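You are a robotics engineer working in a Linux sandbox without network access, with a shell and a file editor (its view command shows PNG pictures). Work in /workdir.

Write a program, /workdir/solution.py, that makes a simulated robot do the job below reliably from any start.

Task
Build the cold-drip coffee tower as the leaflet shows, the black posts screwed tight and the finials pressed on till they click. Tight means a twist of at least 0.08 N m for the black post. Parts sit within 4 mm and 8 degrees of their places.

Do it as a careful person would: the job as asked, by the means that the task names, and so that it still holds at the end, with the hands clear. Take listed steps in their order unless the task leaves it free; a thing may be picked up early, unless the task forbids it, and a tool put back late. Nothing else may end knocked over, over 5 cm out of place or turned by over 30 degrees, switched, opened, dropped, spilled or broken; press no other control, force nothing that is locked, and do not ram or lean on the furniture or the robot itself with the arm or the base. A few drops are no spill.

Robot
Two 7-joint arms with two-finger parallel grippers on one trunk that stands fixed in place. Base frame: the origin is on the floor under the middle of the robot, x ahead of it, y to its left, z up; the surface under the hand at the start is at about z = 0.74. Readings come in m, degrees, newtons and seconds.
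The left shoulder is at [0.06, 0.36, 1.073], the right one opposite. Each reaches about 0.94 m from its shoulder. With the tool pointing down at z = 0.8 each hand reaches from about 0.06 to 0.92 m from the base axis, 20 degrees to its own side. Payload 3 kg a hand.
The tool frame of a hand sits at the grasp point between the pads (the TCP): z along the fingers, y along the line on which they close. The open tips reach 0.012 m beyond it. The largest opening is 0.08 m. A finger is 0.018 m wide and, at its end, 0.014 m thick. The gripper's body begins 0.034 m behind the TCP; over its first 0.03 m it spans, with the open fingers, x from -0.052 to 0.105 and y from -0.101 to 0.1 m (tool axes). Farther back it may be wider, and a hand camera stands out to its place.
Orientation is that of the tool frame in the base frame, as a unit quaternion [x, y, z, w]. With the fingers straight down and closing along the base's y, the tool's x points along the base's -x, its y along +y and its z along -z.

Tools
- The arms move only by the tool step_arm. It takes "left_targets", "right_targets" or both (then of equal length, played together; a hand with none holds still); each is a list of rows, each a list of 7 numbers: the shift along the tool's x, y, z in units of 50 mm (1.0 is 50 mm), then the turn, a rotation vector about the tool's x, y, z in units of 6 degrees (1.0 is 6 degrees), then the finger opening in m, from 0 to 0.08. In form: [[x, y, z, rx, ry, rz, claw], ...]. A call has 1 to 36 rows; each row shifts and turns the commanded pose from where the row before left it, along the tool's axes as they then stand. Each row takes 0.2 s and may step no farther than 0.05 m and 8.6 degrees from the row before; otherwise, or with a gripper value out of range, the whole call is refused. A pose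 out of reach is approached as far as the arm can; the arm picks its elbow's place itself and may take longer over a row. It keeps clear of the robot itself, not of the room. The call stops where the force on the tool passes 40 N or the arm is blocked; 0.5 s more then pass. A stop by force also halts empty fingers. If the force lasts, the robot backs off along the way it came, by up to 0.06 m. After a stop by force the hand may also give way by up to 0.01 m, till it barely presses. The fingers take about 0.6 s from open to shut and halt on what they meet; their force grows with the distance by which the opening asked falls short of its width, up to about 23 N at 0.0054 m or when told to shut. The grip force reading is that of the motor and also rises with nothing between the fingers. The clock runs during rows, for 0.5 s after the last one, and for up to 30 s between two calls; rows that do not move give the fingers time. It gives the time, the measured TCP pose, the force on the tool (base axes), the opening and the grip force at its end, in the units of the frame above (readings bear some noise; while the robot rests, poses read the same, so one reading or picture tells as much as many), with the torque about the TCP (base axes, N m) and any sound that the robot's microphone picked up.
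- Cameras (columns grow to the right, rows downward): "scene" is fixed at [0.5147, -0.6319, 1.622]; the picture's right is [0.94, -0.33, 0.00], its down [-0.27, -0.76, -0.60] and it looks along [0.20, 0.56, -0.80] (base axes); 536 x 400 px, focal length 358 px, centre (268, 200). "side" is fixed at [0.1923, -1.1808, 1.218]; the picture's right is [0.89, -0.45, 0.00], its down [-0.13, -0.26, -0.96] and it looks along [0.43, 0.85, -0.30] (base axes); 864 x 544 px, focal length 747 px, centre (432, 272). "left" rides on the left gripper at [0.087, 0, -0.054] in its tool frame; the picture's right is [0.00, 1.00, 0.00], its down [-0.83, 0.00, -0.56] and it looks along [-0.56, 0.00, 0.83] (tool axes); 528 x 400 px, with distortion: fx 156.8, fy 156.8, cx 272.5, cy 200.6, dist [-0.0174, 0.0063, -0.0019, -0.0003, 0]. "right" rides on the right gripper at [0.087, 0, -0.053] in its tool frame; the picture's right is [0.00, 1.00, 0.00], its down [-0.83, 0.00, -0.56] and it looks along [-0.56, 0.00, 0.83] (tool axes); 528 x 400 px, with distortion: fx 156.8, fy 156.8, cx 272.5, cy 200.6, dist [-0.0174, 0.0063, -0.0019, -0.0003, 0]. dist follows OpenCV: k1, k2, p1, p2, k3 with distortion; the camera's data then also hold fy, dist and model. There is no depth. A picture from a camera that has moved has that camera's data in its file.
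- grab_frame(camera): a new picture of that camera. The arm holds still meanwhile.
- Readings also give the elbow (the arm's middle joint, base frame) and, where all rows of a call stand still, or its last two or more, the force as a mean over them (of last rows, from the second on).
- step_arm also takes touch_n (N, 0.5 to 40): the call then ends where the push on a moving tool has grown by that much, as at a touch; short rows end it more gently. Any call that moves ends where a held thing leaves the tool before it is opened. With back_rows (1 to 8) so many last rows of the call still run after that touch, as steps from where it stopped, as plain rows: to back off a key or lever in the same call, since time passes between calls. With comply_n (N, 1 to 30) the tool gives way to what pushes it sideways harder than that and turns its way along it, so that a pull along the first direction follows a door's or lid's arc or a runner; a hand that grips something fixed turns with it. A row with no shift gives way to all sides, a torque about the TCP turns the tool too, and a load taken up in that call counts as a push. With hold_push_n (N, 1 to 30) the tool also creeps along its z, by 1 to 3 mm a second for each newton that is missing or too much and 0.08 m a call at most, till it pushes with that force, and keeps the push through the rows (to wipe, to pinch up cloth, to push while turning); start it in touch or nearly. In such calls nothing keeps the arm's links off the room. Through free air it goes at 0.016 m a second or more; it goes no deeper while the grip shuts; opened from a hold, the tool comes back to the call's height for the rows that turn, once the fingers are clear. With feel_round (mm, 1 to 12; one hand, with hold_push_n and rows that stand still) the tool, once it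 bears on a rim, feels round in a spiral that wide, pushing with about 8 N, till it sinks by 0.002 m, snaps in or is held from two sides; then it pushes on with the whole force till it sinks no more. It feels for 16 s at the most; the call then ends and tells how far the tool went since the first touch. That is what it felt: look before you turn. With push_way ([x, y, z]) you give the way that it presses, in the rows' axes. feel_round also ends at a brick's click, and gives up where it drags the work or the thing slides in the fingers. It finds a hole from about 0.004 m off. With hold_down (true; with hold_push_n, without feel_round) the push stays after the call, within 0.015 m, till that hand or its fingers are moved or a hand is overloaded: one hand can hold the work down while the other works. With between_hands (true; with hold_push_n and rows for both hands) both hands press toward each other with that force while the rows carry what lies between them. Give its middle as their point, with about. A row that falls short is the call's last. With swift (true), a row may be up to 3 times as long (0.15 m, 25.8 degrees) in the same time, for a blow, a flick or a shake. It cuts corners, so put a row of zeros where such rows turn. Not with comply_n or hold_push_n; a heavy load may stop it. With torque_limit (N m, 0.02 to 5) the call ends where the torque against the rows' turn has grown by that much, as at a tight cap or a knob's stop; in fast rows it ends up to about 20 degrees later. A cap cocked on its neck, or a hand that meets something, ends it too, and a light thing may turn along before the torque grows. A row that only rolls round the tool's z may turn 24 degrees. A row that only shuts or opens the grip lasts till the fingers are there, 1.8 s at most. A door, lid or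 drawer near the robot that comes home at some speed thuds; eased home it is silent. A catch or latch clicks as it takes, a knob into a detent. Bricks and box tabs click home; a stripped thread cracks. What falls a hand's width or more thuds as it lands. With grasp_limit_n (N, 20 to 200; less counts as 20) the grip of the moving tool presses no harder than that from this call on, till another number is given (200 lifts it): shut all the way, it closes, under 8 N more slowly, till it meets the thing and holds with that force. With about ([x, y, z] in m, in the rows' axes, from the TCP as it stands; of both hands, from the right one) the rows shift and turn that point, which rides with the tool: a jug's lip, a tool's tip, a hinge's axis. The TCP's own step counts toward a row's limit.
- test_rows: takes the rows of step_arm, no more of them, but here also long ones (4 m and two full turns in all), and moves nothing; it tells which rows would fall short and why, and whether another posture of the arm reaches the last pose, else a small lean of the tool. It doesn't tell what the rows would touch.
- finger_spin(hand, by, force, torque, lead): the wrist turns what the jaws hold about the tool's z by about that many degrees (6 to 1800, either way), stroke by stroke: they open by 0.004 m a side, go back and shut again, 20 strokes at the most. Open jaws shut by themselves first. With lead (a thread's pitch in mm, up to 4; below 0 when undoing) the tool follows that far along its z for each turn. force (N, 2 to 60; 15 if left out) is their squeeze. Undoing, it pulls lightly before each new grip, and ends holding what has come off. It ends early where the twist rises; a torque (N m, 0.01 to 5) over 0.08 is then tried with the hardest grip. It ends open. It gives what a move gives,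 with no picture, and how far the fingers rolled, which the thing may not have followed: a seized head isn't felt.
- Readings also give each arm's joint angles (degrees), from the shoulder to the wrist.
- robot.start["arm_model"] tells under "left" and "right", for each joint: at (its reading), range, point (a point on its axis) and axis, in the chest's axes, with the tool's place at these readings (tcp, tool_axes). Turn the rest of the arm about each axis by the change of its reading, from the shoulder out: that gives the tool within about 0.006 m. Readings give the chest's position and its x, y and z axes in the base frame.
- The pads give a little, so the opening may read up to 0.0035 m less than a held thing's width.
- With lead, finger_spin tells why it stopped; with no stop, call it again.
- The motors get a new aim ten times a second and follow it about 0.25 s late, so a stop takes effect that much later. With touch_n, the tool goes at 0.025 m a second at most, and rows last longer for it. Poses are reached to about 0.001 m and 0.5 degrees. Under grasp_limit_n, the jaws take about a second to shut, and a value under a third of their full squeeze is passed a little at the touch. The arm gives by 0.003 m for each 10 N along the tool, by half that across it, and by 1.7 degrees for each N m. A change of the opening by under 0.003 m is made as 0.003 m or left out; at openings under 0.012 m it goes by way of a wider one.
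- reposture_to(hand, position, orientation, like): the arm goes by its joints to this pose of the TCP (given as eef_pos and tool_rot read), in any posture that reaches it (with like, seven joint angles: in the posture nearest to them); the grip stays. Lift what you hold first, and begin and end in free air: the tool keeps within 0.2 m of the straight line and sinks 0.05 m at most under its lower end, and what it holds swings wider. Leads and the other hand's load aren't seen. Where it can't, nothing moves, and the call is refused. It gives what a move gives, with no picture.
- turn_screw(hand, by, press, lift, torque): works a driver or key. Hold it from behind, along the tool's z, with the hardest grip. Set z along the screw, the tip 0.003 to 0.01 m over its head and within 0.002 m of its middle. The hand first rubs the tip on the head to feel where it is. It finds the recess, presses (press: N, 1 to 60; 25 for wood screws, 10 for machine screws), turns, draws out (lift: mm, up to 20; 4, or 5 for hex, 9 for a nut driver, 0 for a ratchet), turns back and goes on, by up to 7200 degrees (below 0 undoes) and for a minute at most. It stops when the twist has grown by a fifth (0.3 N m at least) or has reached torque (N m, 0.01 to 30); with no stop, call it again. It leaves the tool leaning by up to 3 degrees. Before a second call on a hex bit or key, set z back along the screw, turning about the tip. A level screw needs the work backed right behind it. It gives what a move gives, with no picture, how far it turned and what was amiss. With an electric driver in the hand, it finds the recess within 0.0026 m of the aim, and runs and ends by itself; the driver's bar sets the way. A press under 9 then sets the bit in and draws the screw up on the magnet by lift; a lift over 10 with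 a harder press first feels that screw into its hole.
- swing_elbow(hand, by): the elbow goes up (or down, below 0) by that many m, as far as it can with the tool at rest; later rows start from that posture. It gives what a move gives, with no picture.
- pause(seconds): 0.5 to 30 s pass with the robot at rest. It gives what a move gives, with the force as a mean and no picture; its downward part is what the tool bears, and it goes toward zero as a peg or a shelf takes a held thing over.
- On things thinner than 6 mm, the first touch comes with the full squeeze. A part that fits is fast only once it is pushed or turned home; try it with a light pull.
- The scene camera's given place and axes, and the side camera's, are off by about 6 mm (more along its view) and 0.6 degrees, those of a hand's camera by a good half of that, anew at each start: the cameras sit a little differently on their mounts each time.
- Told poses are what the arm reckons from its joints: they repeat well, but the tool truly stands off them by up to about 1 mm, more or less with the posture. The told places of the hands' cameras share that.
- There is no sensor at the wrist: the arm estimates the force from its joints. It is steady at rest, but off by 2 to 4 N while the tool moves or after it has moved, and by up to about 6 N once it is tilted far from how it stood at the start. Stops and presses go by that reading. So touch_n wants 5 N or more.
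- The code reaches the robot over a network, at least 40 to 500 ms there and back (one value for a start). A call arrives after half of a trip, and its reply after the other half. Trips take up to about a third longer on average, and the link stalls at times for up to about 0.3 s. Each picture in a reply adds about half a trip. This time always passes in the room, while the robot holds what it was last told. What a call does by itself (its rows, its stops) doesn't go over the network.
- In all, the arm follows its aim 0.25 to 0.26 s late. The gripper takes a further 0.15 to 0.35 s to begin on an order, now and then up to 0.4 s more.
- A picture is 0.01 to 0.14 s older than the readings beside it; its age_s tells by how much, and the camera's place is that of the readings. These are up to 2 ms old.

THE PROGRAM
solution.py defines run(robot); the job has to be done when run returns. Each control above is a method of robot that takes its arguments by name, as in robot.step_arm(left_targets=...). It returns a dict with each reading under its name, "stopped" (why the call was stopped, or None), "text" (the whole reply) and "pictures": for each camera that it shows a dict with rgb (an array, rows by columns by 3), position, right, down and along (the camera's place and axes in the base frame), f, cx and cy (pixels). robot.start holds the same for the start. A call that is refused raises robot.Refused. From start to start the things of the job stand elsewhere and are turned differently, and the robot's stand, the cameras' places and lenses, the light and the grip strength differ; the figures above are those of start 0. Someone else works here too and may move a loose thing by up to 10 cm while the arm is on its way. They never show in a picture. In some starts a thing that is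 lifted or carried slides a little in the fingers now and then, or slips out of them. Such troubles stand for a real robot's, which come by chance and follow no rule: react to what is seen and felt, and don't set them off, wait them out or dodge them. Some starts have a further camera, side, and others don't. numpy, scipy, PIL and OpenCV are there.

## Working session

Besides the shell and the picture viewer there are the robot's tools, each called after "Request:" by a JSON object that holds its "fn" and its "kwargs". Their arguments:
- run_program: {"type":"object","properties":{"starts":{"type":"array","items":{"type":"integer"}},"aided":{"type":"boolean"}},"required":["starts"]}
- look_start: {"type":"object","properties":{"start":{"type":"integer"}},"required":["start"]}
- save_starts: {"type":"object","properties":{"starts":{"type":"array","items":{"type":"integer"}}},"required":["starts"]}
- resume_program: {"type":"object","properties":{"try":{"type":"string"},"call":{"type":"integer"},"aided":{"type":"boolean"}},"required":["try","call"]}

Start 0 reads:
clock: 0.0
left_eef_pos: [0.6389, 0.2155, 1.102]
left_tool_rot: [0.0, 1.0, 0.0, 0.0]
left_force: [0.0, 0.0, 0.0]
left_ft_torque: [0.0, 0.0, 0.0]
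left_opening: 0.0801
left_grip_force: 0.0
left_joint angles: [10.2, 7.3, 4.1, 104.7, -0.6, 68.0, 14.4]
left_elbow: [0.179, 0.333, 1.376]
right_eef_pos: [0.5089, -0.299, 1.025]
right_tool_rot: [-0.003, 1.0, -0.001, -0.001]
right_force: [0.0, 0.0, 0.0]
right_ft_torque: [0.0, 0.0, 0.0]
right_opening: 0.0801
right_grip_force: 0.1
right_joint angles: [2.9, -13.0, 4.8, 140.2, 1.2, 52.8, 6.5]
right_elbow: [0.0691, -0.353, 1.3991]
chest position: [-0.0, -0.0001, 1.0729]
chest axes: [[1.0, 0.0004, 0.0], [-0.0004, 1.0, 0.0], [0.0, 0.0, 1.0]]
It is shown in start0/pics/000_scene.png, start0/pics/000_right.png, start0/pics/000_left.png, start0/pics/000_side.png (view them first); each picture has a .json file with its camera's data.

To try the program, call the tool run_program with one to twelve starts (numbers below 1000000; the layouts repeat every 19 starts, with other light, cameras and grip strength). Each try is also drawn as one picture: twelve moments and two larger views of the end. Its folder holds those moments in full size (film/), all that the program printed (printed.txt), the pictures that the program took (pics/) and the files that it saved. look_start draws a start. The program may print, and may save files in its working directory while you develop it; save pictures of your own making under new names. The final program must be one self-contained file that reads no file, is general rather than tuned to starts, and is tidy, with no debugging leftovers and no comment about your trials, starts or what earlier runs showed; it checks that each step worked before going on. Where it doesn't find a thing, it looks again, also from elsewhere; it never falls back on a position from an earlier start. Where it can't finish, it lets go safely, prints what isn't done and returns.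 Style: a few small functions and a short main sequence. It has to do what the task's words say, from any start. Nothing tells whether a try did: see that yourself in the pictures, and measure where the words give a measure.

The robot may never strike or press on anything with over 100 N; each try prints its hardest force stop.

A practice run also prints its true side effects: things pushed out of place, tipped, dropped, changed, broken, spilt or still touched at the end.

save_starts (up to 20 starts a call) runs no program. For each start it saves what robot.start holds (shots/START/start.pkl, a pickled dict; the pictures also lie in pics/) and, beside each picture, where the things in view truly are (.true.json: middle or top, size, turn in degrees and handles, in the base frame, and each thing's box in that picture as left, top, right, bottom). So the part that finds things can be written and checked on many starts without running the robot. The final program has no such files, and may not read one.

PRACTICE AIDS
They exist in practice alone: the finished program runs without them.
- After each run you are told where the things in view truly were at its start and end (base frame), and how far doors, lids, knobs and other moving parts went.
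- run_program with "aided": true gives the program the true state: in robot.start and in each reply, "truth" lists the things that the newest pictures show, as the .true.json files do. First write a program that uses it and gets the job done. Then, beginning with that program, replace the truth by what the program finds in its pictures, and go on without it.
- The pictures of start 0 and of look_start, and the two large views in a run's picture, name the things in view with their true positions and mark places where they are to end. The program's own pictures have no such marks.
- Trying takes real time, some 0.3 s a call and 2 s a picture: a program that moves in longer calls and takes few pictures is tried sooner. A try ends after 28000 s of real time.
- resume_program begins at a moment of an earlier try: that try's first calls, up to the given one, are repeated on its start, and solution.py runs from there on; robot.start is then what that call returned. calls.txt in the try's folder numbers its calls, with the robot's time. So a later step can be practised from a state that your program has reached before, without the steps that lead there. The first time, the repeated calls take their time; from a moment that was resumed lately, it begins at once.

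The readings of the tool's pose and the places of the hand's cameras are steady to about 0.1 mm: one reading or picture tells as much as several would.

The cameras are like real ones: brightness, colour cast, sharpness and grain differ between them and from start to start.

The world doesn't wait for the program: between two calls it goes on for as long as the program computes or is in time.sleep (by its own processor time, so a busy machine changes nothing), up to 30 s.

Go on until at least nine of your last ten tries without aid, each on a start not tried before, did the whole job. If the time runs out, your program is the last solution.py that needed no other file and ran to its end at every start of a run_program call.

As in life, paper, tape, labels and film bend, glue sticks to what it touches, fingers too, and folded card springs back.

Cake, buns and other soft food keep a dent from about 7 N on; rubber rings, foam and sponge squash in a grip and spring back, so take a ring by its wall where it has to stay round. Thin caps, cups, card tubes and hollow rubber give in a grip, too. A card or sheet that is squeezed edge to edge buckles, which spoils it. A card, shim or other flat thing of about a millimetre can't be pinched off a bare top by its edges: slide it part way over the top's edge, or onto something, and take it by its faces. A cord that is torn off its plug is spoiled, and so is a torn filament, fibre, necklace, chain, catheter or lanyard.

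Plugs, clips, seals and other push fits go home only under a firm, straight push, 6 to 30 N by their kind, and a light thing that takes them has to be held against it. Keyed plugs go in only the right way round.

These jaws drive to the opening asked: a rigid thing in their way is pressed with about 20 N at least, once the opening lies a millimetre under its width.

```bash
cd /workdir; ls -laR . | head -50; cat start0/pics/*.json | head -150; nproc; free -g
```

```text
.:
total 16
drwxr-xr-x  4 agent agent 4096 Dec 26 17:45 .
drwxr-xr-x 22 root  root  4096 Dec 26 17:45 ..
drwxr-xr-x  2 agent agent 4096 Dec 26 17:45 pics
drwxr-xr-x  3 agent agent 4096 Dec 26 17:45 start0

./pics:
total 8
drwxr-xr-x 2 agent agent 4096 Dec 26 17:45 .
drwxr-xr-x 4 agent agent 4096 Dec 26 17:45 ..

./start0:
total 12
drwxr-xr-x 3 agent agent 4096 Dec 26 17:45 .
drwxr-xr-x 4 agent agent 4096 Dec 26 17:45 ..
drwxr-xr-x 2 agent agent 4096 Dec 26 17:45 pics

./start0/pics:
total 1644
drwxr-xr-x 2 agent agent   4096 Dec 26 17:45 .
drwxr-xr-x 3 agent agent   4096 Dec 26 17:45 ..
-rw-r--r-- 1 agent agent    273 Jan  1  1970 000_left.json
-rw-r--r-- 1 agent agent 257003 Jan  1  1970 000_left.png
-rw-r--r-- 1 agent agent    276 Jan  1  1970 000_right.json
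-rw-r--r-- 1 agent agent 337890 Jan  1  1970 000_right.png
-rw-r--r-- 1 agent agent    197 Jan  1  1970 000_scene.json
-rw-r--r-- 1 agent agent 361683 Jan  1  1970 000_scene.png
-rw-r--r-- 1 agent agent    195 Jan  1  1970 000_side.json
-rw-r--r-- 1 agent agent 694351 Jan  1  1970 000_side.png
{"position": [0.5534, 0.2153, 1.1546], "right": [0.0014, 1.0, 0.0], "down": [0.8268, -0.0012, 0.5625], "along": [0.5625, -0.0008, -0.8268], "f": 156.8, "cx": 272.5, "cy": 200.6, "fy": 156.8, "dist": [-0.0174, 0.0063, -0.0019, -0.0003, 0], "model": "radial", "age_s": 0.032}{"position": [0.4216, -0.2977, 1.0791], "right": [-0.0041, 1.0, -0.002], "down": [0.8279, 0.0045, 0.5609], "along": [0.5609, 0.0006, -0.8279], "f": 156.8, "cx": 272.5, "cy": 200.6, "fy": 156.8, "dist": [-0.0174, 0.0063, -0.0019, -0.0003, 0], "model": "radial", "age_s": 0.046}{"position": [0.5147, -0.6319, 1.622], "right": [0.9434, -0.3318, 0.0], "down": [-0.266, -0.7563, -0.5977], "along": [0.1983, 0.5639, -0.8017], "f": 357.7, "cx": 268.0, "cy": 200.0, "age_s": 0.036}{"position": [0.1923, -1.1808, 1.218], "right": [0.894, -0.448, 0.0], "down": [-0.1324, -0.2643, -0.9553], "along": [0.428, 0.8541, -0.2956], "f": 747.3, "cx": 432.0, "cy": 272.0, "age_s": 0.043}2
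               total        used        free      shared  buff/cache   available
Mem:               3           0           3           0           0           3
Swap:              0           0           0
```

View /workdir/start0/pics/000_scene.png

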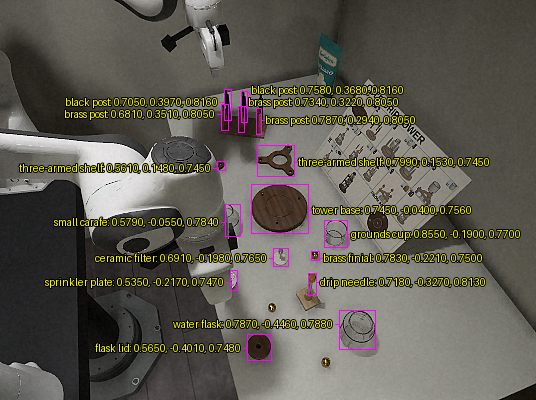

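View /workdir/start0/pics/000_side.png

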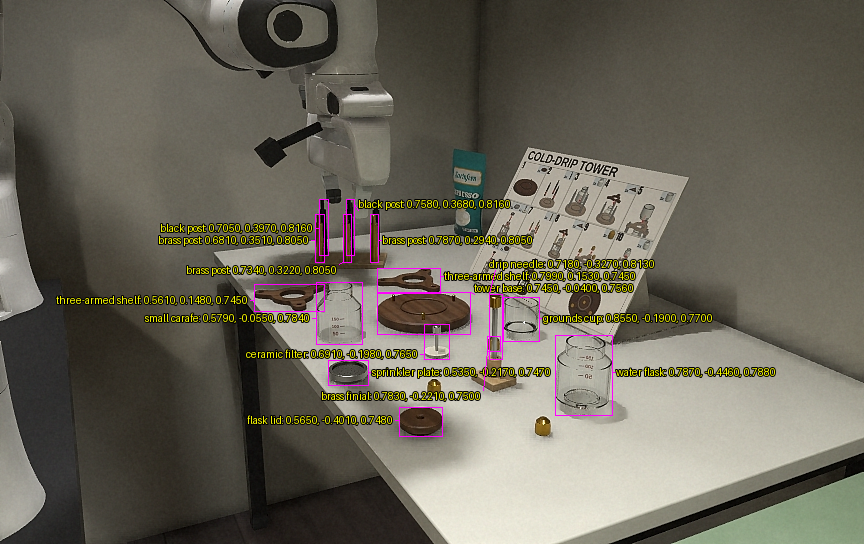

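View /workdir/start0/pics/000_left.png

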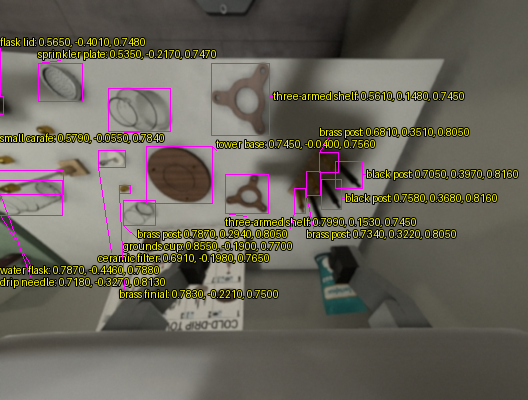

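View /workdir/start0/pics/000_right.png

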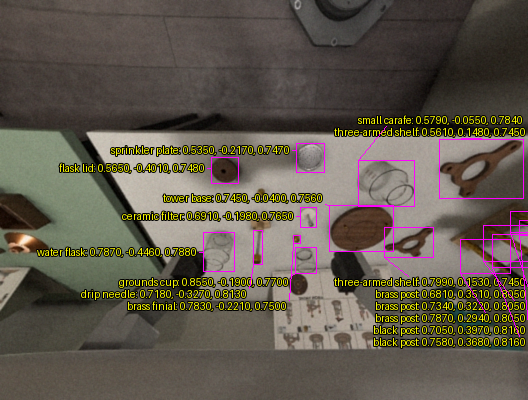

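Request:
{"fn": "save_starts", "kwargs": {"starts": [0,1,2,3,4,5,6,7,8,9,10,11,12,13,14,15,16,17,18]}}

```text
shots/0: start.pkl, pics/000_scene.true.json, pics/000_right.true.json, pics/000_left.true.json, pics/000_side.true.json
shots/1: start.pkl, pics/000_scene.true.json, pics/000_right.true.json, pics/000_left.true.json, pics/000_side.true.json
shots/2: start.pkl, pics/000_scene.true.json, pics/000_right.true.json, pics/000_left.true.json, pics/000_side.true.json
shots/3: start.pkl, pics/000_scene.true.json, pics/000_right.true.json, pics/000_left.true.json, pics/000_side.true.json
shots/4: start.pkl, pics/000_scene.true.json, pics/000_right.true.json, pics/000_left.true.json, pics/000_side.true.json
shots/5: start.pkl, pics/000_scene.true.json, pics/000_right.true.json, pics/000_left.true.json, pics/000_side.true.json
shots/6: start.pkl, pics/000_scene.true.json, pics/000_right.true.json, pics/000_left.true.json, pics/000_side.true.json
shots/7: start.pkl, pics/000_scene.true.json, pics/000_right.true.json, pics/000_left.true.json, pics/000_side.true.json
shots/8: start.pkl, pics/000_scene.true.json, pics/000_right.true.json, pics/000_left.true.json, pics/000_side.true.json
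shots/9: start.pkl, pics/000_scene.true.json, pics/000_right.true.json, pics/000_left.true.json, pics/000_side.true.json
shots/10: start.pkl, pics/000_scene.true.json, pics/000_right.true.json, pics/000_left.true.json, pics/000_side.true.json
shots/11: start.pkl, pics/000_scene.true.json, pics/000_right.true.json, pics/000_left.true.json, pics/000_side.true.json
shots/12: start.pkl, pics/000_scene.true.json, pics/000_right.true.json, pics/000_left.true.json, pics/000_side.true.json
shots/13: start.pkl, pics/000_scene.true.json, pics/000_right.true.json, pics/000_left.true.json, pics/000_side.true.json
shots/14: start.pkl, pics/000_scene.true.json, pics/000_right.true.json, pics/000_left.true.json, pics/000_side.true.json
shots/15: start.pkl, pics/000_scene.true.json, pics/000_right.true.json, pics/000_left.true.json, pics/000_side.true.json
shots/16: start.pkl, pics/000_scene.true.json, pics/000_right.true.json, pics/000_left.true.json, pics/000_side.true.json
shots/17: start.pkl, pics/000_scene.true.json, pics/000_right.true.json, pics/000_left.true.json, pics/000_side.true.json
shots/18: start.pkl, pics/000_scene.true.json, pics/000_right.true.json, pics/000_left.true.json, pics/000_side.true.json
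```

```bash
cd /workdir; ls -R shots/0; cat shots/0/pics/000_scene.true.json; python3 -c "
import pickle
s=pickle.load(open('shots/0/start.pkl','rb'))
for k,v in s.items():
    if k=='pictures':
        for c,p in v.items(): print(c,{a:(b if a!='rgb' else b.shape) for a,b in p.items()})
    else: print(k,v)
"; python3 -V; pip list 2>/dev/null
```

```text
shots/0:
pics
start.pkl

shots/0/pics:
000_left.json
000_left.png
000_left.true.json
000_right.json
000_right.png
000_right.true.json
000_scene.json
000_scene.png
000_scene.true.json
000_side.json
000_side.png
000_side.true.json
{"time_s": 0.0, "things": [{"name": "tower base", "centre": [0.745, -0.04, 0.756], "size": [0.168, 0.168, 0.032], "yaw": -86.0, "tilt": 0, "foot_top_z": [0.74, 0.772], "box": [251, 184, 308, 233]}, {"name": "three-armed shelf", "centre": [0.561, 0.148, 0.745], "size": [0.136, 0.122, 0.01], "yaw": 175.0, "tilt": 0, "foot_top_z": [0.74, 0.75], "box": [217, 161, 225, 170]}, {"name": "three-armed shelf", "centre": [0.799, 0.153, 0.745], "size": [0.136, 0.122, 0.01], "yaw": 72.0, "tilt": 0, "foot_top_z": [0.74, 0.75], "box": [257, 145, 294, 176]}, {"name": "brass post", "centre": [0.681, 0.351, 0.805], "size": [0.016, 0.016, 0.106], "yaw": -118.0, "tilt": 0, "foot_top_z": [0.752, 0.858], "box": [221, 104, 228, 130]}, {"name": "brass post", "centre": [0.734, 0.322, 0.805], "size": [0.016, 0.016, 0.106], "yaw": -118.0, "tilt": 0, "foot_top_z": [0.752, 0.858], "box": [238, 106, 244, 132]}, {"name": "brass post", "centre": [0.787, 0.294, 0.805], "size": [0.016, 0.016, 0.106], "yaw": -118.0, "tilt": 0, "foot_top_z": [0.752, 0.858], "box": [256, 108, 261, 134]}, {"name": "small carafe", "centre": [0.579, -0.055, 0.784], "size": [0.076, 0.076, 0.088], "yaw": -22.0, "tilt": 0, "foot_top_z": [0.74, 0.828], "box":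 [225, 204, 240, 236]}, {"name": "grounds cup", "centre": [0.855, -0.19, 0.77], "size": [0.058, 0.058, 0.06], "yaw": 39.0, "tilt": 0, "foot_top_z": [0.74, 0.8], "box": [324, 220, 347, 247]}, {"name": "ceramic filter", "centre": [0.691, -0.198, 0.765], "size": [0.041, 0.041, 0.049], "yaw": 110.0, "tilt": 0, "foot_top_z": [0.74, 0.789], "box": [273, 248, 288, 266]}, {"name": "sprinkler plate", "centre": [0.535, -0.217, 0.747], "size": [0.058, 0.058, 0.015], "yaw": -167.0, "tilt": 0, "foot_top_z": [0.74, 0.755], "box": [230, 270, 237, 290]}, {"name": "water flask", "centre": [0.787, -0.446, 0.788], "size": [0.072, 0.072, 0.096], "yaw": 136.0, "tilt": 0, "foot_top_z": [0.74, 0.836], "box": [339, 310, 375, 349]}, {"name": "flask lid", "centre": [0.565, -0.401, 0.748], "size": [0.056, 0.056, 0.016], "yaw": -80.0, "tilt": 0, "foot_top_z": [0.74, 0.756], "box": [247, 334, 271, 360]}, {"name": "drip needle", "centre": [0.718, -0.327, 0.813], "size": [0.018, 0.018, 0.123], "yaw": -82.0, "tilt": 1, "foot_top_z": [0.752, 0.875], "box": [308, 273, 316, 295]}, {"name": "black post", "centre": [0.705, 0.397, 0.816], "size": [0.016, 0.016, 0.128], "yaw": -118.0, "tilt": 0, "foot_top_z": [0.752, 0.88], "box": [224, 89, 231, 120]}, {"name": "brass finial", "centre": [0.783, -0.221, 0.75], "size": [0.02, 0.02, 0.021], "yaw": 131.0, "tilt": 0, "foot_top_z": [0.74, 0.761], "box": [311, 251, 319, 260]}, {"name": "black post", "centre": [0.758, 0.368, 0.816], "size": [0.016, 0.016, 0.128], "yaw": -118.0, "tilt": 0, "foot_top_z": [0.752, 0.88], "box": [241, 91, 247, 122]}]}stopped None
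text clock: 0.0
left_eef_pos: [0.6389, 0.2155, 1.102]
left_tool_rot: [0.0, 1.0, 0.0, 0.0]
left_force: [0.0, 0.0, 0.0]
left_ft_torque: [0.0, 0.0, 0.0]
left_opening: 0.0801
left_grip_force: 0.0
left_joint angles: [10.2, 7.3, 4.1, 104.7, -0.6, 68.0, 14.4]
left_elbow: [0.179, 0.333, 1.376]
right_eef_pos: [0.5089, -0.299, 1.025]
right_tool_rot: [-0.003, 1.0, -0.001, -0.001]
right_force: [0.0, 0.0, 0.0]
right_ft_torque: [0.0, 0.0, 0.0]
right_opening: 0.0801
right_grip_force: 0.1
right_joint angles: [2.9, -13.0, 4.8, 140.2, 1.2, 52.8, 6.5]
right_elbow: [0.0691, -0.353, 1.3991]
chest position: [-0.0, -0.0001, 1.0729]
chest axes: [[1.0, 0.0004, 0.0], [-0.0004, 1.0, 0.0], [0.0, 0.0, 1.0]]
clock 0.0
left_eef_pos [0.6389, 0.2155, 1.102]
left_tool_rot [0.0, 1.0, 0.0, 0.0]
left_force [0.0, 0.0, 0.0]
left_ft_torque [0.0, 0.0, 0.0]
left_opening 0.0801
left_grip_force 0.0
left_joint angles [10.2, 7.3, 4.1, 104.7, -0.6, 68.0, 14.4]
left_elbow [0.179, 0.333, 1.376]
right_eef_pos [0.5089, -0.299, 1.025]
right_tool_rot [-0.003, 1.0, -0.001, -0.001]
right_force [0.0, 0.0, 0.0]
right_ft_torque [0.0, 0.0, 0.0]
right_opening 0.0801
right_grip_force 0.1
right_joint angles [2.9, -13.0, 4.8, 140.2, 1.2, 52.8, 6.5]
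right_elbow [0.0691, -0.353, 1.3991]
chest position [-0.0, -0.0001, 1.0729]
chest axes [[1.0, 0.0004, 0.0], [-0.0004, 1.0, 0.0], [0.0, 0.0, 1.0]]
scene {'position': array([ 0.5147, -0.6319,  1.622 ]), 'right': array([ 0.9434, -0.3318,  0.    ]), 'down': array([-0.266 , -0.7563, -0.5977]), 'along': array([ 0.1983,  0.5639, -0.8017]), 'f': 357.7, 'cx': 268.0, 'cy': 200.0, 'age_s': 0.036, 'rgb': (400, 536, 3)}
right {'position': array([ 0.4216, -0.2977,  1.0791]), 'right': array([-0.0041,  1.    , -0.002 ]), 'down': array([0.8279, 0.0045, 0.5609]), 'along': array([ 5.609e-01,  6.000e-04, -8.279e-01]), 'f': 156.8, 'cx': 272.5, 'cy': 200.6, 'fy': 156.8, 'dist': array([-0.0174,  0.0063, -0.0019, -0.0003,  0.    ]), 'model': 'radial', 'age_s': 0.046, 'rgb': (400, 528, 3)}
left {'position': array([0.5534, 0.2153, 1.1546]), 'right': array([0.0014, 1.    , 0.    ]), 'down': array([ 0.8268, -0.0012,  0.5625]), 'along': array([ 5.625e-01, -8.000e-04, -8.268e-01]), 'f': 156.8, 'cx': 272.5, 'cy': 200.6, 'fy': 156.8, 'dist': array([-0.0174,  0.0063, -0.0019, -0.0003,  0.    ]), 'model': 'radial', 'age_s': 0.032, 'rgb': (400, 528, 3)}
side {'position': array([ 0.1923, -1.1808,  1.218 ]), 'right': array([ 0.894, -0.448,  0.   ]), 'down': array([-0.1324, -0.2643, -0.9553]), 'along': array([ 0.428 ,  0.8541, -0.2956]), 'f': 747.3, 'cx': 432.0, 'cy': 272.0, 'age_s': 0.043, 'rgb': (544, 864, 3)}
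arm_model {'left': {'at': [10.16, 7.31, 4.11, 104.68, -0.56, 68.01, 14.39], 'range': [[-164.0, 164.0], [-99.0, 99.0], [-164.0, 164.0], [6.0, 174.0], [-164.0, 164.0], [-33.0, 179.0], [-209.0, 119.0]], 'point': [[0.06, 0.36, 0.0], [0.06, 0.36, 0.0], [0.0996, 0.3529, 0.3134], [0.1789, 0.3327, 0.303], [0.5538, 0.237, 0.2358], [0.5538, 0.237, 0.2358], [0.6391, 0.215, 0.1289]], 'axis': [[0.0, 0.0, -1.0], [0.1763, 0.9843, 0.0], [-0.1252, 0.0224, -0.9919], [0.2458, 0.9693, -0.0091], [-0.8981, 0.2313, 0.3741], [0.2494, 0.9684, 0.0], [-0.0004, 0.0001, 1.0]], 'slides': [False, False, False, False, False, False, False], 'tcp': [0.6391, 0.215, 0.0289], 'tool_axes': [[-1.0, 0.0008, -0.0004], [0.0008, 1.0, -0.0001], [0.0004, -0.0001, -1.0]]}, 'right': {'at': [2.88, -12.96, 4.77, 140.24, 1.22, 52.79, 6.53], 'range': [[-164.0, 164.0], [-99.0, 99.0], [-164.0, 164.0], [6.0, 174.0], [-164.0, 164.0], [-33.0, 179.0], [-209.0, 119.0]], 'point': [[0.06, -0.36, 0.0], [0.06, -0.36, 0.0], [-0.0108, -0.3636, 0.3079], [0.0689, -0.3527, 0.3264], [0.4216, -0.3092, 0.1592], [0.4216, -0.3092, 0.1592], [0.5088, -0.299, 0.0521]], 'axis': [[0.0, 0.0, 1.0], [-0.0502, 0.9987, 0.0], [-0.224, -0.0113, 0.9745], [-0.131, 0.9912, -0.0187], [0.7899, 0.093, -0.6061], [-0.1183, 0.993, -0.0018], [-0.0016, -0.002, -1.0]], 'slides': [False, False, False, False, False, False, False], 'tcp': [0.5087, -0.2992, -0.0479], 'tool_axes': [[-1.0, -0.0045, 0.0016], [-0.0045, 1.0, -0.002], [-0.0016, -0.002, -1.0]]}}
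Python 3.13.15
```

View /workdir/shots/0/pics/000_side.png

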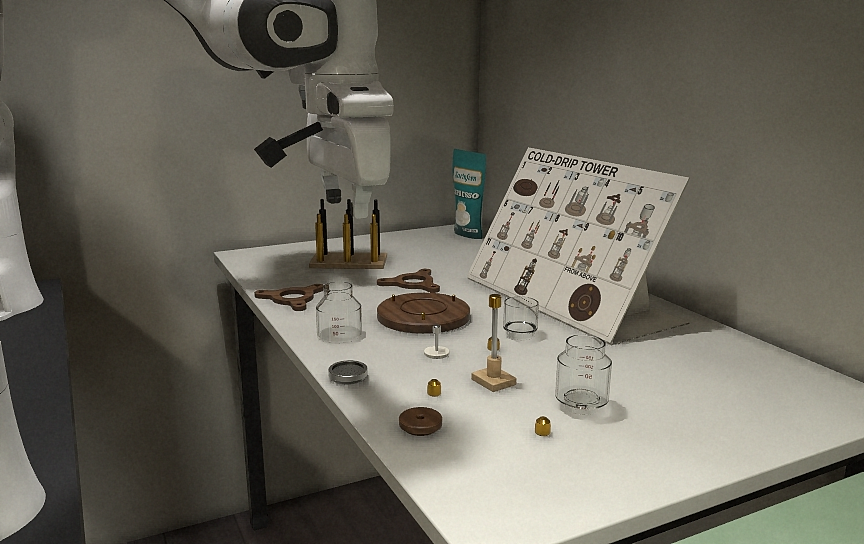

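View /workdir/pics/m1.png

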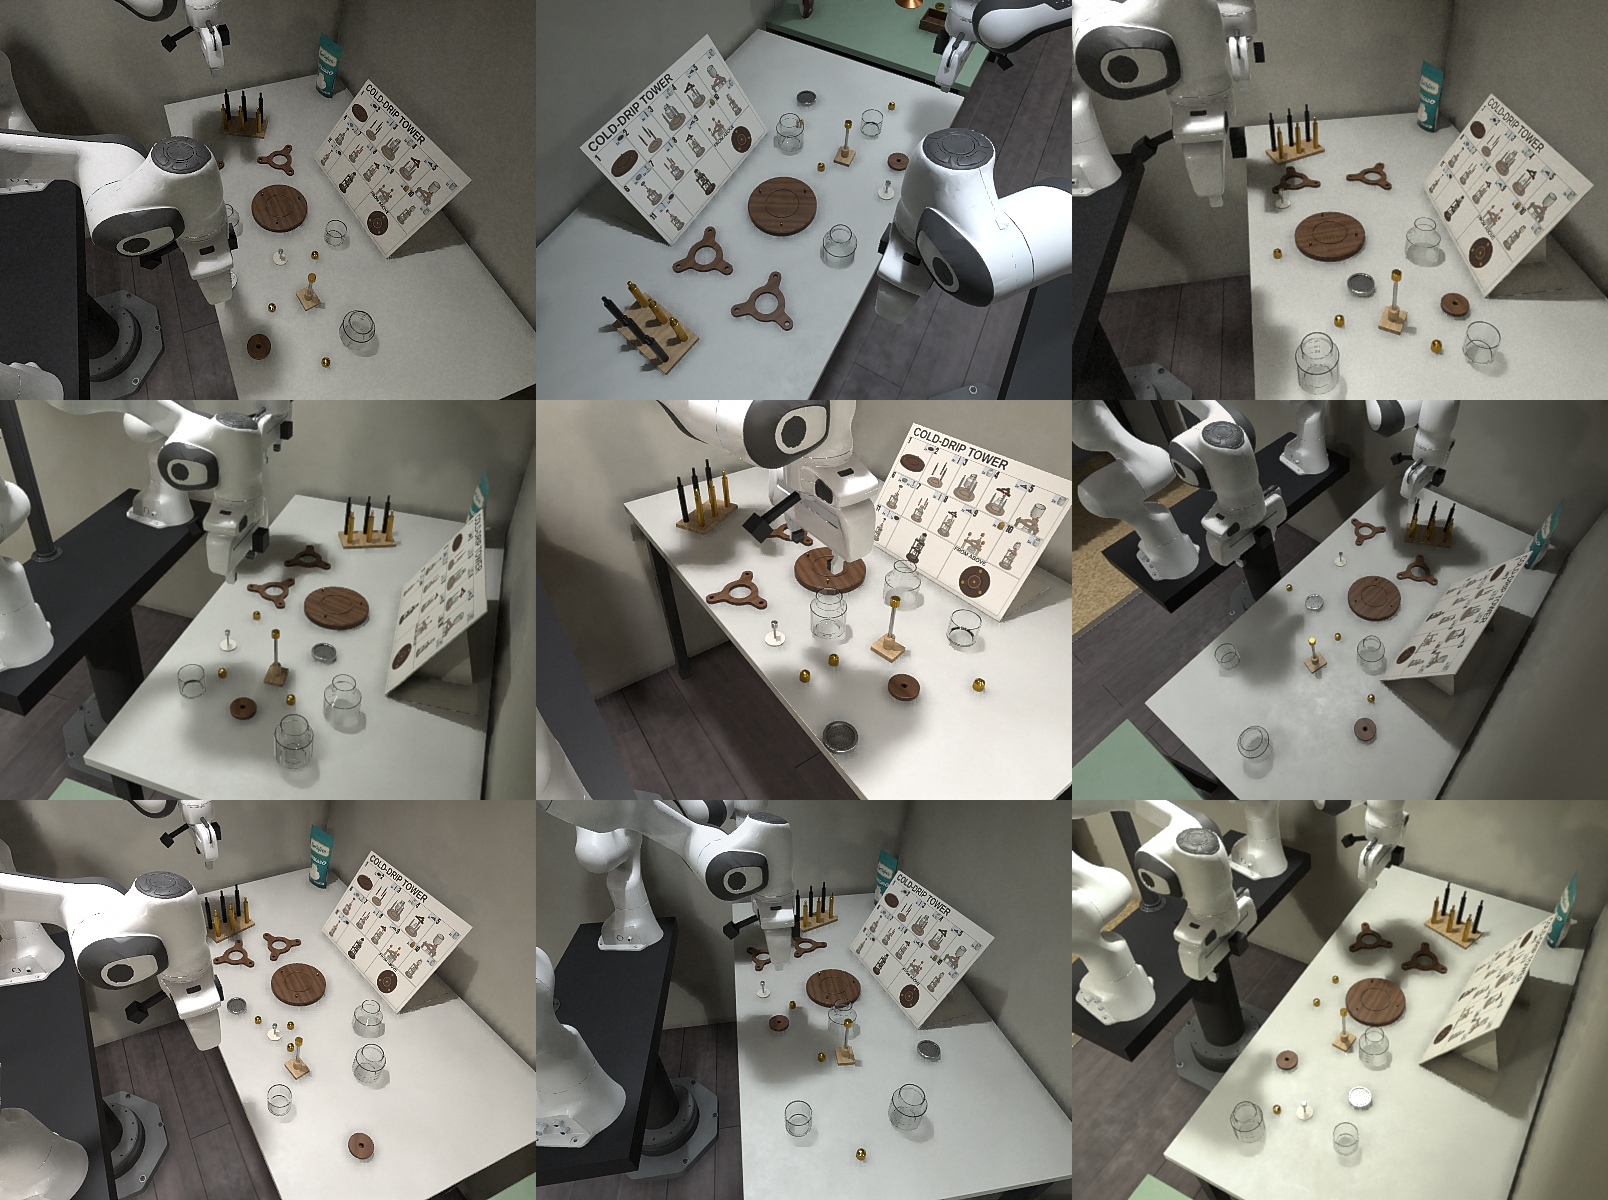

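Request:
{"fn": "look_start", "kwargs": {"start": 1}}

```text
clock: 0.0
left_eef_pos: [0.4056, 0.0631, 1.0511]
left_tool_rot: [-0.001, 1.0, 0.0, 0.0]
left_force: [0.0, 0.0, 0.0]
left_ft_torque: [0.0, 0.0, 0.0]
left_opening: 0.08
left_grip_force: 0.0
left_joint angles: [31.7, -14.5, 8.7, 137.6, 2.6, 56.8, 38.7]
left_elbow: [0.053, 0.3502, 1.399]
right_eef_pos: [0.5026, -0.4448, 1.0213]
right_tool_rot: [-0.001, 1.0, 0.0, -0.001]
right_force: [0.0, 0.0, 0.0]
right_ft_torque: [0.0, 0.0, 0.0]
right_opening: 0.08
right_grip_force: 0.2
right_joint angles: [-11.9, -13.0, 1.0, 140.9, 0.2, 52.1, -11.1]
right_elbow: [0.0689, -0.3598, 1.3989]
chest position: [-0.0001, -0.0, 1.0731]
chest axes: [[1.0, 0.0004, 0.0], [-0.0004, 1.0, 0.0], [0.0, 0.0, 1.0]]
pictures: runs/002_start1/pics/000_scene.png, runs/002_start1/pics/000_right.png, runs/002_start1/pics/000_left.png, runs/002_start1/pics/000_side.png
```

```bash
cd /workdir; cat > truth.py <<'E'
import json,glob,pickle,numpy as np
def truth(i):
    out=[]
    for f in sorted(glob.glob(f'shots/{i}/pics/*.true.json')):
        for t in json.load(open(f))['things']:
            if not any(o['name']==t['name'] and np.allclose(o['centre'],t['centre'],atol=0.003) for o in out): out.append(t)
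    return sorted(out,key=lambda t:t['name'])
if __name__=='__main__':
  for i in range(19):
    s=pickle.load(open(f'shots/{i}/start.pkl','rb'))
    print('==',i,list(s['pictures']),s['left_eef_pos'],s['right_eef_pos'], s['pictures']['scene']['position'])
    print('; '.join(f"{t['name']} {t['centre'][0]:.3f},{t['centre'][1]:.3f},{t['foot_top_z'][0]:.3f} y{t['yaw']:.0f}" for t in truth(i)))
E
python3 truth.py; python3 -c "
from truth import *
d={}
for i in range(19):
  for t in truth(i): d.setdefault(t['name'],set()).add(tuple(t['size'])+tuple(k for k in t if k not in ('name','centre','size','yaw','tilt','foot_top_z','box')))
for k,v in d.items(): print(k,v)
"
```

```text
== 0 ['scene', 'right', 'left', 'side'] [0.6389, 0.2155, 1.102] [0.5089, -0.299, 1.025] [ 0.5147 -0.6319  1.622 ]
black post 0.705,0.397,0.752 y-118; black post 0.758,0.368,0.752 y-118; brass finial 0.783,-0.221,0.740 y131; brass post 0.681,0.351,0.752 y-118; brass post 0.734,0.322,0.752 y-118; brass post 0.787,0.294,0.752 y-118; ceramic filter 0.691,-0.198,0.740 y110; drip needle 0.718,-0.327,0.752 y-82; flask lid 0.565,-0.401,0.740 y-80; grounds cup 0.855,-0.190,0.740 y39; small carafe 0.579,-0.055,0.740 y-22; sprinkler plate 0.535,-0.217,0.740 y-167; three-armed shelf 0.561,0.148,0.740 y175; three-armed shelf 0.799,0.153,0.740 y72; tower base 0.745,-0.040,0.740 y-86; water flask 0.787,-0.446,0.740 y136
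== 1 ['scene', 'right', 'left', 'side'] [0.4056, 0.0631, 1.0511] [0.5026, -0.4448, 1.0213] [0.3758 0.4116 1.6897]
black post 0.773,0.307,0.752 y-99; black post 0.833,0.298,0.752 y-99; brass finial 0.733,-0.278,0.740 y-83; brass post 0.766,0.256,0.752 y-99; brass post 0.825,0.247,0.752 y-99; brass post 0.884,0.237,0.752 y-99; ceramic filter 0.553,-0.285,0.740 y-123; drip needle 0.695,-0.342,0.752 y-84; flask lid 0.564,-0.389,0.740 y28; grounds cup 0.674,-0.458,0.740 y-27; small carafe 0.579,-0.077,0.740 y75; sprinkler plate 0.892,-0.487,0.740 y-96; three-armed shelf 0.644,0.113,0.740 y74; three-armed shelf 0.828,0.079,0.740 y86; tower base 0.759,-0.125,0.740 y29; water flask 0.843,-0.312,0.740 y149
== 2 ['scene', 'right', 'left', 'side'] [0.5199, 0.1764, 1.0649] [0.4716, -0.2234, 1.0549] [ 0.5534 -0.8356  1.4318]
black post 0.579,0.405,0.752 y-69; black post 0.635,0.426,0.752 y-69; brass finial 0.656,-0.282,0.740 y-140; brass post 0.597,0.356,0.752 y-69; brass post 0.653,0.377,0.752 y-69; brass post 0.709,0.399,0.752 y-69; ceramic filter 0.581,0.129,0.740 y-19; drip needle 0.757,-0.297,0.752 y-122; flask lid 0.889,-0.286,0.740 y-73; grounds cup 0.887,-0.398,0.740 y128; small carafe 0.877,-0.121,0.740 y-141; sprinkler plate 0.718,-0.196,0.740 y131; three-armed shelf 0.622,0.247,0.740 y5; three-armed shelf 0.854,0.199,0.740 y-155; tower base 0.681,-0.029,0.740 y7; water flask 0.598,-0.393,0.740 y-179
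== 3 ['scene', 'right', 'left', 'side'] [0.4834, 0.1849, 1.085] [0.5908, -0.2445, 1.0309] [ 0.9703 -1.0771  1.6149]
black post 0.642,0.433,0.752 y-64; black post 0.696,0.460,0.752 y-64; brass finial 0.547,-0.272,0.740 y-154; brass post 0.665,0.387,0.752 y-64; brass post 0.718,0.413,0.752 y-64; brass post 0.772,0.439,0.752 y-64; ceramic filter 0.517,-0.176,0.740 y-87; drip needle 0.660,-0.233,0.752 y-86; flask lid 0.633,-0.352,0.740 y120; grounds cup 0.511,-0.344,0.740 y122; small carafe 0.823,-0.280,0.740 y-131; sprinkler plate 0.738,-0.123,0.740 y-168; three-armed shelf 0.523,0.068,0.740 y96; three-armed shelf 0.589,0.255,0.740 y-107; tower base 0.717,0.055,0.740 y170; water flask 0.769,-0.426,0.740 y147
== 4 ['scene', 'right', 'left', 'side'] [0.5862, 0.1571, 1.0859] [0.5077, -0.2814, 1.025] [ 0.1644 -0.7414  1.4103]
black post 0.542,0.351,0.752 y-62; black post 0.595,0.379,0.752 y-62; brass finial 0.495,-0.276,0.740 y-97; brass post 0.566,0.305,0.752 y-62; brass post 0.619,0.334,0.752 y-62; brass post 0.672,0.362,0.752 y-62; ceramic filter 0.504,-0.159,0.740 y90; drip needle 0.667,-0.308,0.752 y-79; flask lid 0.623,-0.398,0.740 y95; grounds cup 0.804,-0.371,0.740 y-47; small carafe 0.799,-0.205,0.740 y-167; sprinkler plate 0.467,-0.415,0.740 y35; three-armed shelf 0.522,-0.007,0.740 y-164; three-armed shelf 0.739,0.161,0.740 y65; tower base 0.729,-0.042,0.740 y-102; water flask 0.603,-0.200,0.740 y94
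== 5 ['scene', 'right', 'left', 'side'] [0.6595, 0.1629, 1.0068] [0.4843, -0.3174, 1.0529] [ 0.9944 -0.65    1.6668]
black post 0.611,0.278,0.752 y-63; black post 0.664,0.306,0.752 y-63; brass finial 0.442,-0.206,0.740 y-102; brass post 0.635,0.232,0.752 y-63; brass post 0.688,0.259,0.752 y-63; brass post 0.742,0.287,0.752 y-63; ceramic filter 0.502,-0.013,0.740 y-50; drip needle 0.675,-0.355,0.752 y-106; flask lid 0.894,-0.419,0.740 y-16; grounds cup 0.484,-0.499,0.740 y-88; small carafe 0.788,-0.246,0.740 y6; sprinkler plate 0.543,-0.201,0.740 y86; three-armed shelf 0.467,0.165,0.740 y75; three-armed shelf 0.751,0.110,0.740 y-95; tower base 0.681,-0.071,0.740 y-91; water flask 0.713,-0.614,0.740 y-175
== 6 ['scene', 'right', 'left', 'side'] [0.6204, 0.223, 1.0531] [0.4382, -0.3256, 1.0485] [ 0.3985 -0.7576  1.5882]
black post 0.621,0.284,0.752 y-76; black post 0.679,0.299,0.752 y-76; brass finial 0.696,-0.213,0.740 y138; brass post 0.633,0.234,0.752 y-76; brass post 0.692,0.248,0.752 y-76; brass post 0.750,0.263,0.752 y-76; ceramic filter 0.644,-0.220,0.740 y0; drip needle 0.652,-0.340,0.752 y-80; flask lid 0.694,-0.576,0.740 y57; grounds cup 0.568,-0.416,0.740 y-67; small carafe 0.889,-0.294,0.740 y-150; sprinkler plate 0.582,-0.085,0.740 y49; three-armed shelf 0.638,0.122,0.740 y89; three-armed shelf 0.824,0.108,0.740 y-101; tower base 0.786,-0.080,0.740 y-92; water flask 0.808,-0.421,0.740 y5
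== 7 ['scene', 'right', 'left', 'side'] [0.4947, 0.1701, 1.0136] [0.51, -0.1939, 1.0009] [ 0.4598 -0.8754  1.4789]
black post 0.643,0.363,0.752 y-66; black post 0.698,0.388,0.752 y-66; brass finial 0.600,-0.310,0.740 y-23; brass post 0.664,0.316,0.752 y-66; brass post 0.719,0.340,0.752 y-66; brass post 0.774,0.365,0.752 y-66; ceramic filter 0.475,-0.035,0.740 y149; drip needle 0.659,-0.313,0.752 y-94; flask lid 0.507,-0.175,0.740 y92; grounds cup 0.514,-0.483,0.740 y128; small carafe 0.676,-0.211,0.740 y-160; sprinkler plate 0.878,-0.332,0.740 y103; three-armed shelf 0.506,0.157,0.740 y-78; three-armed shelf 0.662,0.197,0.740 y-96; tower base 0.689,-0.051,0.740 y-89; water flask 0.746,-0.501,0.740 y61
== 8 ['scene', 'right', 'left', 'side'] [0.6081, 0.1009, 1.0606] [0.4658, -0.3552, 1.0937] [ 1.0204 -0.9053  1.8563]
black post 0.720,0.381,0.752 y-107; black post 0.778,0.364,0.752 y-107; brass finial 0.542,-0.026,0.740 y-138; brass post 0.705,0.331,0.752 y-107; brass post 0.763,0.314,0.752 y-107; brass post 0.820,0.297,0.752 y-107; ceramic filter 0.675,-0.433,0.740 y-119; drip needle 0.663,-0.207,0.752 y-95; flask lid 0.563,-0.330,0.740 y-96; grounds cup 0.799,-0.462,0.740 y30; small carafe 0.747,-0.206,0.740 y8; sprinkler plate 0.775,-0.339,0.740 y-52; three-armed shelf 0.570,0.176,0.740 y-84; three-armed shelf 0.757,0.165,0.740 y-100; tower base 0.680,-0.049,0.740 y-86; water flask 0.587,-0.532,0.740 y-72
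== 9 ['scene', 'right', 'left', 'side'] [0.6366, 0.1116, 1.0607] [0.5531, -0.2902, 1.0405] [ 0.0049 -0.7537  1.4172]
black post 0.568,0.323,0.752 y-70; black post 0.624,0.343,0.752 y-70; brass finial 0.636,-0.236,0.740 y-72; brass post 0.585,0.274,0.752 y-70; brass post 0.642,0.294,0.752 y-70; brass post 0.698,0.314,0.752 y-70; ceramic filter 0.773,-0.144,0.740 y-68; drip needle 0.523,-0.351,0.752 y-103; flask lid 0.815,-0.360,0.740 y81; grounds cup 0.618,-0.485,0.740 y171; small carafe 0.717,-0.262,0.740 y-169; sprinkler plate 0.467,-0.066,0.740 y31; three-armed shelf 0.483,0.106,0.740 y-123; three-armed shelf 0.689,0.148,0.740 y-164; tower base 0.630,-0.100,0.740 y-95; water flask 0.502,-0.592,0.740 y26
== 10 ['scene', 'right', 'left', 'side'] [0.5253, 0.2433, 1.0649] [0.5345, -0.3013, 1.0342] [ 0.6044 -0.912   1.4244]
black post 0.641,0.356,0.752 y-58; black post 0.692,0.388,0.752 y-58; brass finial 0.682,-0.430,0.740 y86; brass post 0.669,0.312,0.752 y-58; brass post 0.720,0.344,0.752 y-58; brass post 0.770,0.377,0.752 y-58; ceramic filter 0.891,-0.033,0.740 y138; drip needle 0.637,-0.199,0.752 y-109; flask lid 0.644,-0.306,0.740 y180; grounds cup 0.906,-0.374,0.740 y-132; small carafe 0.589,-0.099,0.740 y112; sprinkler plate 0.859,-0.254,0.740 y-120; three-armed shelf 0.654,0.177,0.740 y111; three-armed shelf 0.833,0.164,0.740 y-15; tower base 0.750,-0.046,0.740 y-85; water flask 0.748,-0.546,0.740 y168
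== 11 ['scene', 'right', 'left', 'side'] [0.4798, 0.0721, 1.0242] [0.367, -0.3586, 1.0384] [ 0.527  -0.8845  1.6024]
black post 0.652,0.256,0.752 y-78; black post 0.710,0.268,0.752 y-78; brass finial 0.616,-0.067,0.740 y-98; brass post 0.662,0.205,0.752 y-78; brass post 0.721,0.218,0.752 y-78; brass post 0.780,0.230,0.752 y-78; ceramic filter 0.618,-0.275,0.740 y-97; drip needle 0.794,-0.398,0.752 y-109; flask lid 0.556,-0.455,0.740 y32; grounds cup 0.590,-0.160,0.740 y-98; small carafe 0.909,-0.420,0.740 y-157; sprinkler plate 0.542,-0.297,0.740 y3; three-armed shelf 0.575,0.075,0.740 y-100; three-armed shelf 0.787,0.069,0.740 y-124; tower base 0.775,-0.199,0.740 y152; water flask 0.888,-0.593,0.740 y122
== 12 ['scene', 'right', 'left', 'side'] [0.5821, 0.3309, 1.0455] [0.653, -0.237, 1.0243] [ 0.2256 -0.7524  1.8483]
black post 0.475,0.448,0.752 y-73; black post 0.532,0.466,0.752 y-73; brass finial 0.492,-0.282,0.740 y-112; brass post 0.490,0.399,0.752 y-73; brass post 0.547,0.416,0.752 y-73; brass post 0.605,0.433,0.752 y-73; ceramic filter 0.610,-0.290,0.740 y142; drip needle 0.602,-0.142,0.752 y-87; flask lid 0.519,-0.136,0.740 y2; grounds cup 0.704,-0.242,0.740 y-178; small carafe 0.733,-0.116,0.740 y-41; sprinkler plate 0.434,-0.150,0.740 y80; three-armed shelf 0.457,0.243,0.740 y70; three-armed shelf 0.686,0.246,0.740 y-72; tower base 0.667,0.052,0.740 y-84; water flask 0.579,-0.379,0.740 y-6
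== 13 ['scene', 'right', 'left', 'side'] [0.4891, 0.2513, 1.0511] [0.5207, -0.2659, 1.0571] [0.9154 0.4386 1.6705]
black post 0.533,0.456,0.752 y-108; black post 0.590,0.437,0.752 y-108; brass finial 0.604,0.169,0.740 y20; brass post 0.516,0.407,0.752 y-108; brass post 0.573,0.388,0.752 y-108; brass post 0.630,0.369,0.752 y-108; ceramic filter 0.509,-0.073,0.740 y-45; drip needle 0.519,-0.184,0.752 y-71; flask lid 0.715,-0.360,0.740 y86; grounds cup 0.500,-0.412,0.740 y-77; small carafe 0.670,-0.170,0.740 y-101; sprinkler plate 0.810,-0.315,0.740 y-179; three-armed shelf 0.442,0.109,0.740 y74; three-armed shelf 0.739,0.222,0.740 y131; tower base 0.680,0.002,0.740 y-100; water flask 0.518,-0.299,0.740 y163
== 14 ['scene', 'right', 'left', 'side'] [0.4817, 0.054, 1.0173] [0.4569, -0.3104, 1.0129] [ 0.6239 -0.6771  1.6835]
black post 0.632,0.355,0.752 y-102; black post 0.691,0.343,0.752 y-102; brass finial 0.538,-0.289,0.740 y52; brass post 0.621,0.304,0.752 y-102; brass post 0.679,0.292,0.752 y-102; brass post 0.738,0.279,0.752 y-102; ceramic filter 0.664,-0.484,0.740 y178; drip needle 0.597,-0.366,0.752 y-87; flask lid 0.548,-0.459,0.740 y163; grounds cup 0.716,-0.278,0.740 y-76; small carafe 0.433,-0.329,0.740 y-7; sprinkler plate 0.435,-0.177,0.740 y75; three-armed shelf 0.431,0.003,0.740 y-161; three-armed shelf 0.639,0.116,0.740 y-14; tower base 0.656,-0.090,0.740 y102; water flask 0.771,-0.484,0.740 y65
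== 15 ['scene', 'right', 'left', 'side'] [0.6135, 0.0222, 1.0934] [0.3951, -0.3667, 1.0235] [ 0.1113 -0.9681  1.8384]
black post 0.615,0.328,0.752 y-78; black post 0.674,0.340,0.752 y-78; brass finial 0.474,-0.215,0.740 y98; brass post 0.626,0.277,0.752 y-78; brass post 0.684,0.289,0.752 y-78; brass post 0.743,0.301,0.752 y-78; ceramic filter 0.436,-0.381,0.740 y142; drip needle 0.561,-0.307,0.752 y-52; flask lid 0.453,-0.152,0.740 y-19; grounds cup 0.525,-0.436,0.740 y123; small carafe 0.712,-0.374,0.740 y-116; sprinkler plate 0.784,-0.170,0.740 y21; three-armed shelf 0.525,0.095,0.740 y35; three-armed shelf 0.722,0.098,0.740 y136; tower base 0.602,-0.107,0.740 y3; water flask 0.650,-0.554,0.740 y114
== 16 ['scene', 'right', 'left', 'side'] [0.5379, 0.1794, 1.0672] [0.4876, -0.3079, 1.0057] [ 1.013  -0.5314  1.6709]
black post 0.711,0.367,0.752 y-107; black post 0.768,0.349,0.752 y-107; brass finial 0.535,0.026,0.740 y-46; brass post 0.695,0.317,0.752 y-107; brass post 0.753,0.300,0.752 y-107; brass post 0.810,0.282,0.752 y-107; ceramic filter 0.853,-0.150,0.740 y-136; drip needle 0.680,-0.280,0.752 y-84; flask lid 0.717,-0.488,0.740 y74; grounds cup 0.712,-0.374,0.740 y-5; small carafe 0.647,-0.180,0.740 y-92; sprinkler plate 0.510,-0.444,0.740 y66; three-armed shelf 0.539,0.267,0.740 y-85; three-armed shelf 0.732,0.147,0.740 y171; tower base 0.692,-0.029,0.740 y-86; water flask 0.530,-0.143,0.740 y-120
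== 17 ['scene', 'right', 'left', 'side'] [0.6089, 0.1344, 1.0811] [0.4816, -0.3776, 1.0055] [ 0.9244 -0.6658  1.6356]
black post 0.580,0.361,0.752 y-128; black post 0.627,0.324,0.752 y-128; brass finial 0.438,-0.288,0.740 y11; brass post 0.548,0.320,0.752 y-128; brass post 0.595,0.283,0.752 y-128; brass post 0.642,0.246,0.752 y-128; ceramic filter 0.574,-0.309,0.740 y-42; drip needle 0.578,-0.408,0.752 y-67; flask lid 0.617,-0.530,0.740 y-4; grounds cup 0.692,-0.425,0.740 y-56; small carafe 0.730,-0.298,0.740 y87; sprinkler plate 0.488,-0.522,0.740 y37; three-armed shelf 0.503,0.113,0.740 y88; three-armed shelf 0.726,0.109,0.740 y-180; tower base 0.644,-0.120,0.740 y-171; water flask 0.733,-0.529,0.740 y-24
== 18 ['scene', 'right', 'left', 'side'] [0.6301, 0.2039, 1.0448] [0.5029, -0.283, 1.0472] [ 0.7036 -0.8365  1.4651]
black post 0.697,0.317,0.752 y-98; black post 0.756,0.309,0.752 y-98; brass finial 0.637,-0.152,0.740 y-8; brass post 0.690,0.266,0.752 y-98; brass post 0.749,0.258,0.752 y-98; brass post 0.809,0.250,0.752 y-98; ceramic filter 0.550,-0.210,0.740 y-128; drip needle 0.779,-0.307,0.752 y-51; flask lid 0.660,-0.439,0.740 y-90; grounds cup 0.593,-0.302,0.740 y105; small carafe 0.888,-0.406,0.740 y11; sprinkler plate 0.766,-0.465,0.740 y-172; three-armed shelf 0.553,0.315,0.740 y18; three-armed shelf 0.637,0.074,0.740 y155; tower base 0.808,-0.124,0.740 y-82; water flask 0.556,-0.409,0.740 y-144
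black post {(0.016, 0.016, 0.128)}
brass finial {(0.02, 0.02, 0.021)}
brass post {(0.016, 0.016, 0.106)}
ceramic filter {(0.041, 0.041, 0.049)}
drip needle {(0.018, 0.018, 0.123)}
flask lid {(0.056, 0.056, 0.016)}
grounds cup {(0.058, 0.058, 0.06)}
small carafe {(0.076, 0.076, 0.088)}
sprinkler plate {(0.058, 0.058, 0.015)}
three-armed shelf {(0.136, 0.122, 0.01)}
tower base {(0.168, 0.168, 0.032)}
water flask {(0.072, 0.072, 0.096)}
```

View /workdir/runs/002_start1/pics/000_side.png

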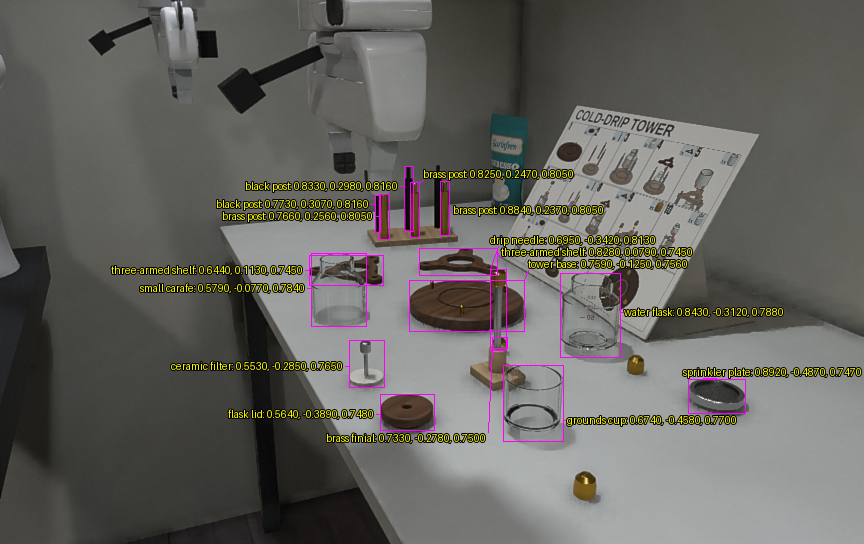

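```bash
cd /workdir; python3 -c "
import cv2, numpy as np
ims=[cv2.imread(f'shots/{i}/pics/000_side.png') for i in range(19)]
print([i.shape for i in ims])
ims=[cv2.resize(i,(432,272),interpolation=cv2.INTER_AREA) for i in ims]
ims.append(np.zeros_like(ims[0]))
cv2.imwrite('pics/m1.png',np.vstack([np.hstack(ims[r*4:r*4+4]) for r in range(5)]))
"
```

```text
[(544, 864, 3), (544, 864, 3), (544, 864, 3), (544, 864, 3), (544, 864, 3), (544, 864, 3), (544, 864, 3), (544, 864, 3), (544, 864, 3), (544, 864, 3), (544, 864, 3), (544, 864, 3), (544, 864, 3), (544, 864, 3), (544, 864, 3), (544, 864, 3), (544, 864, 3), (544, 864, 3), (544, 864, 3)]
```

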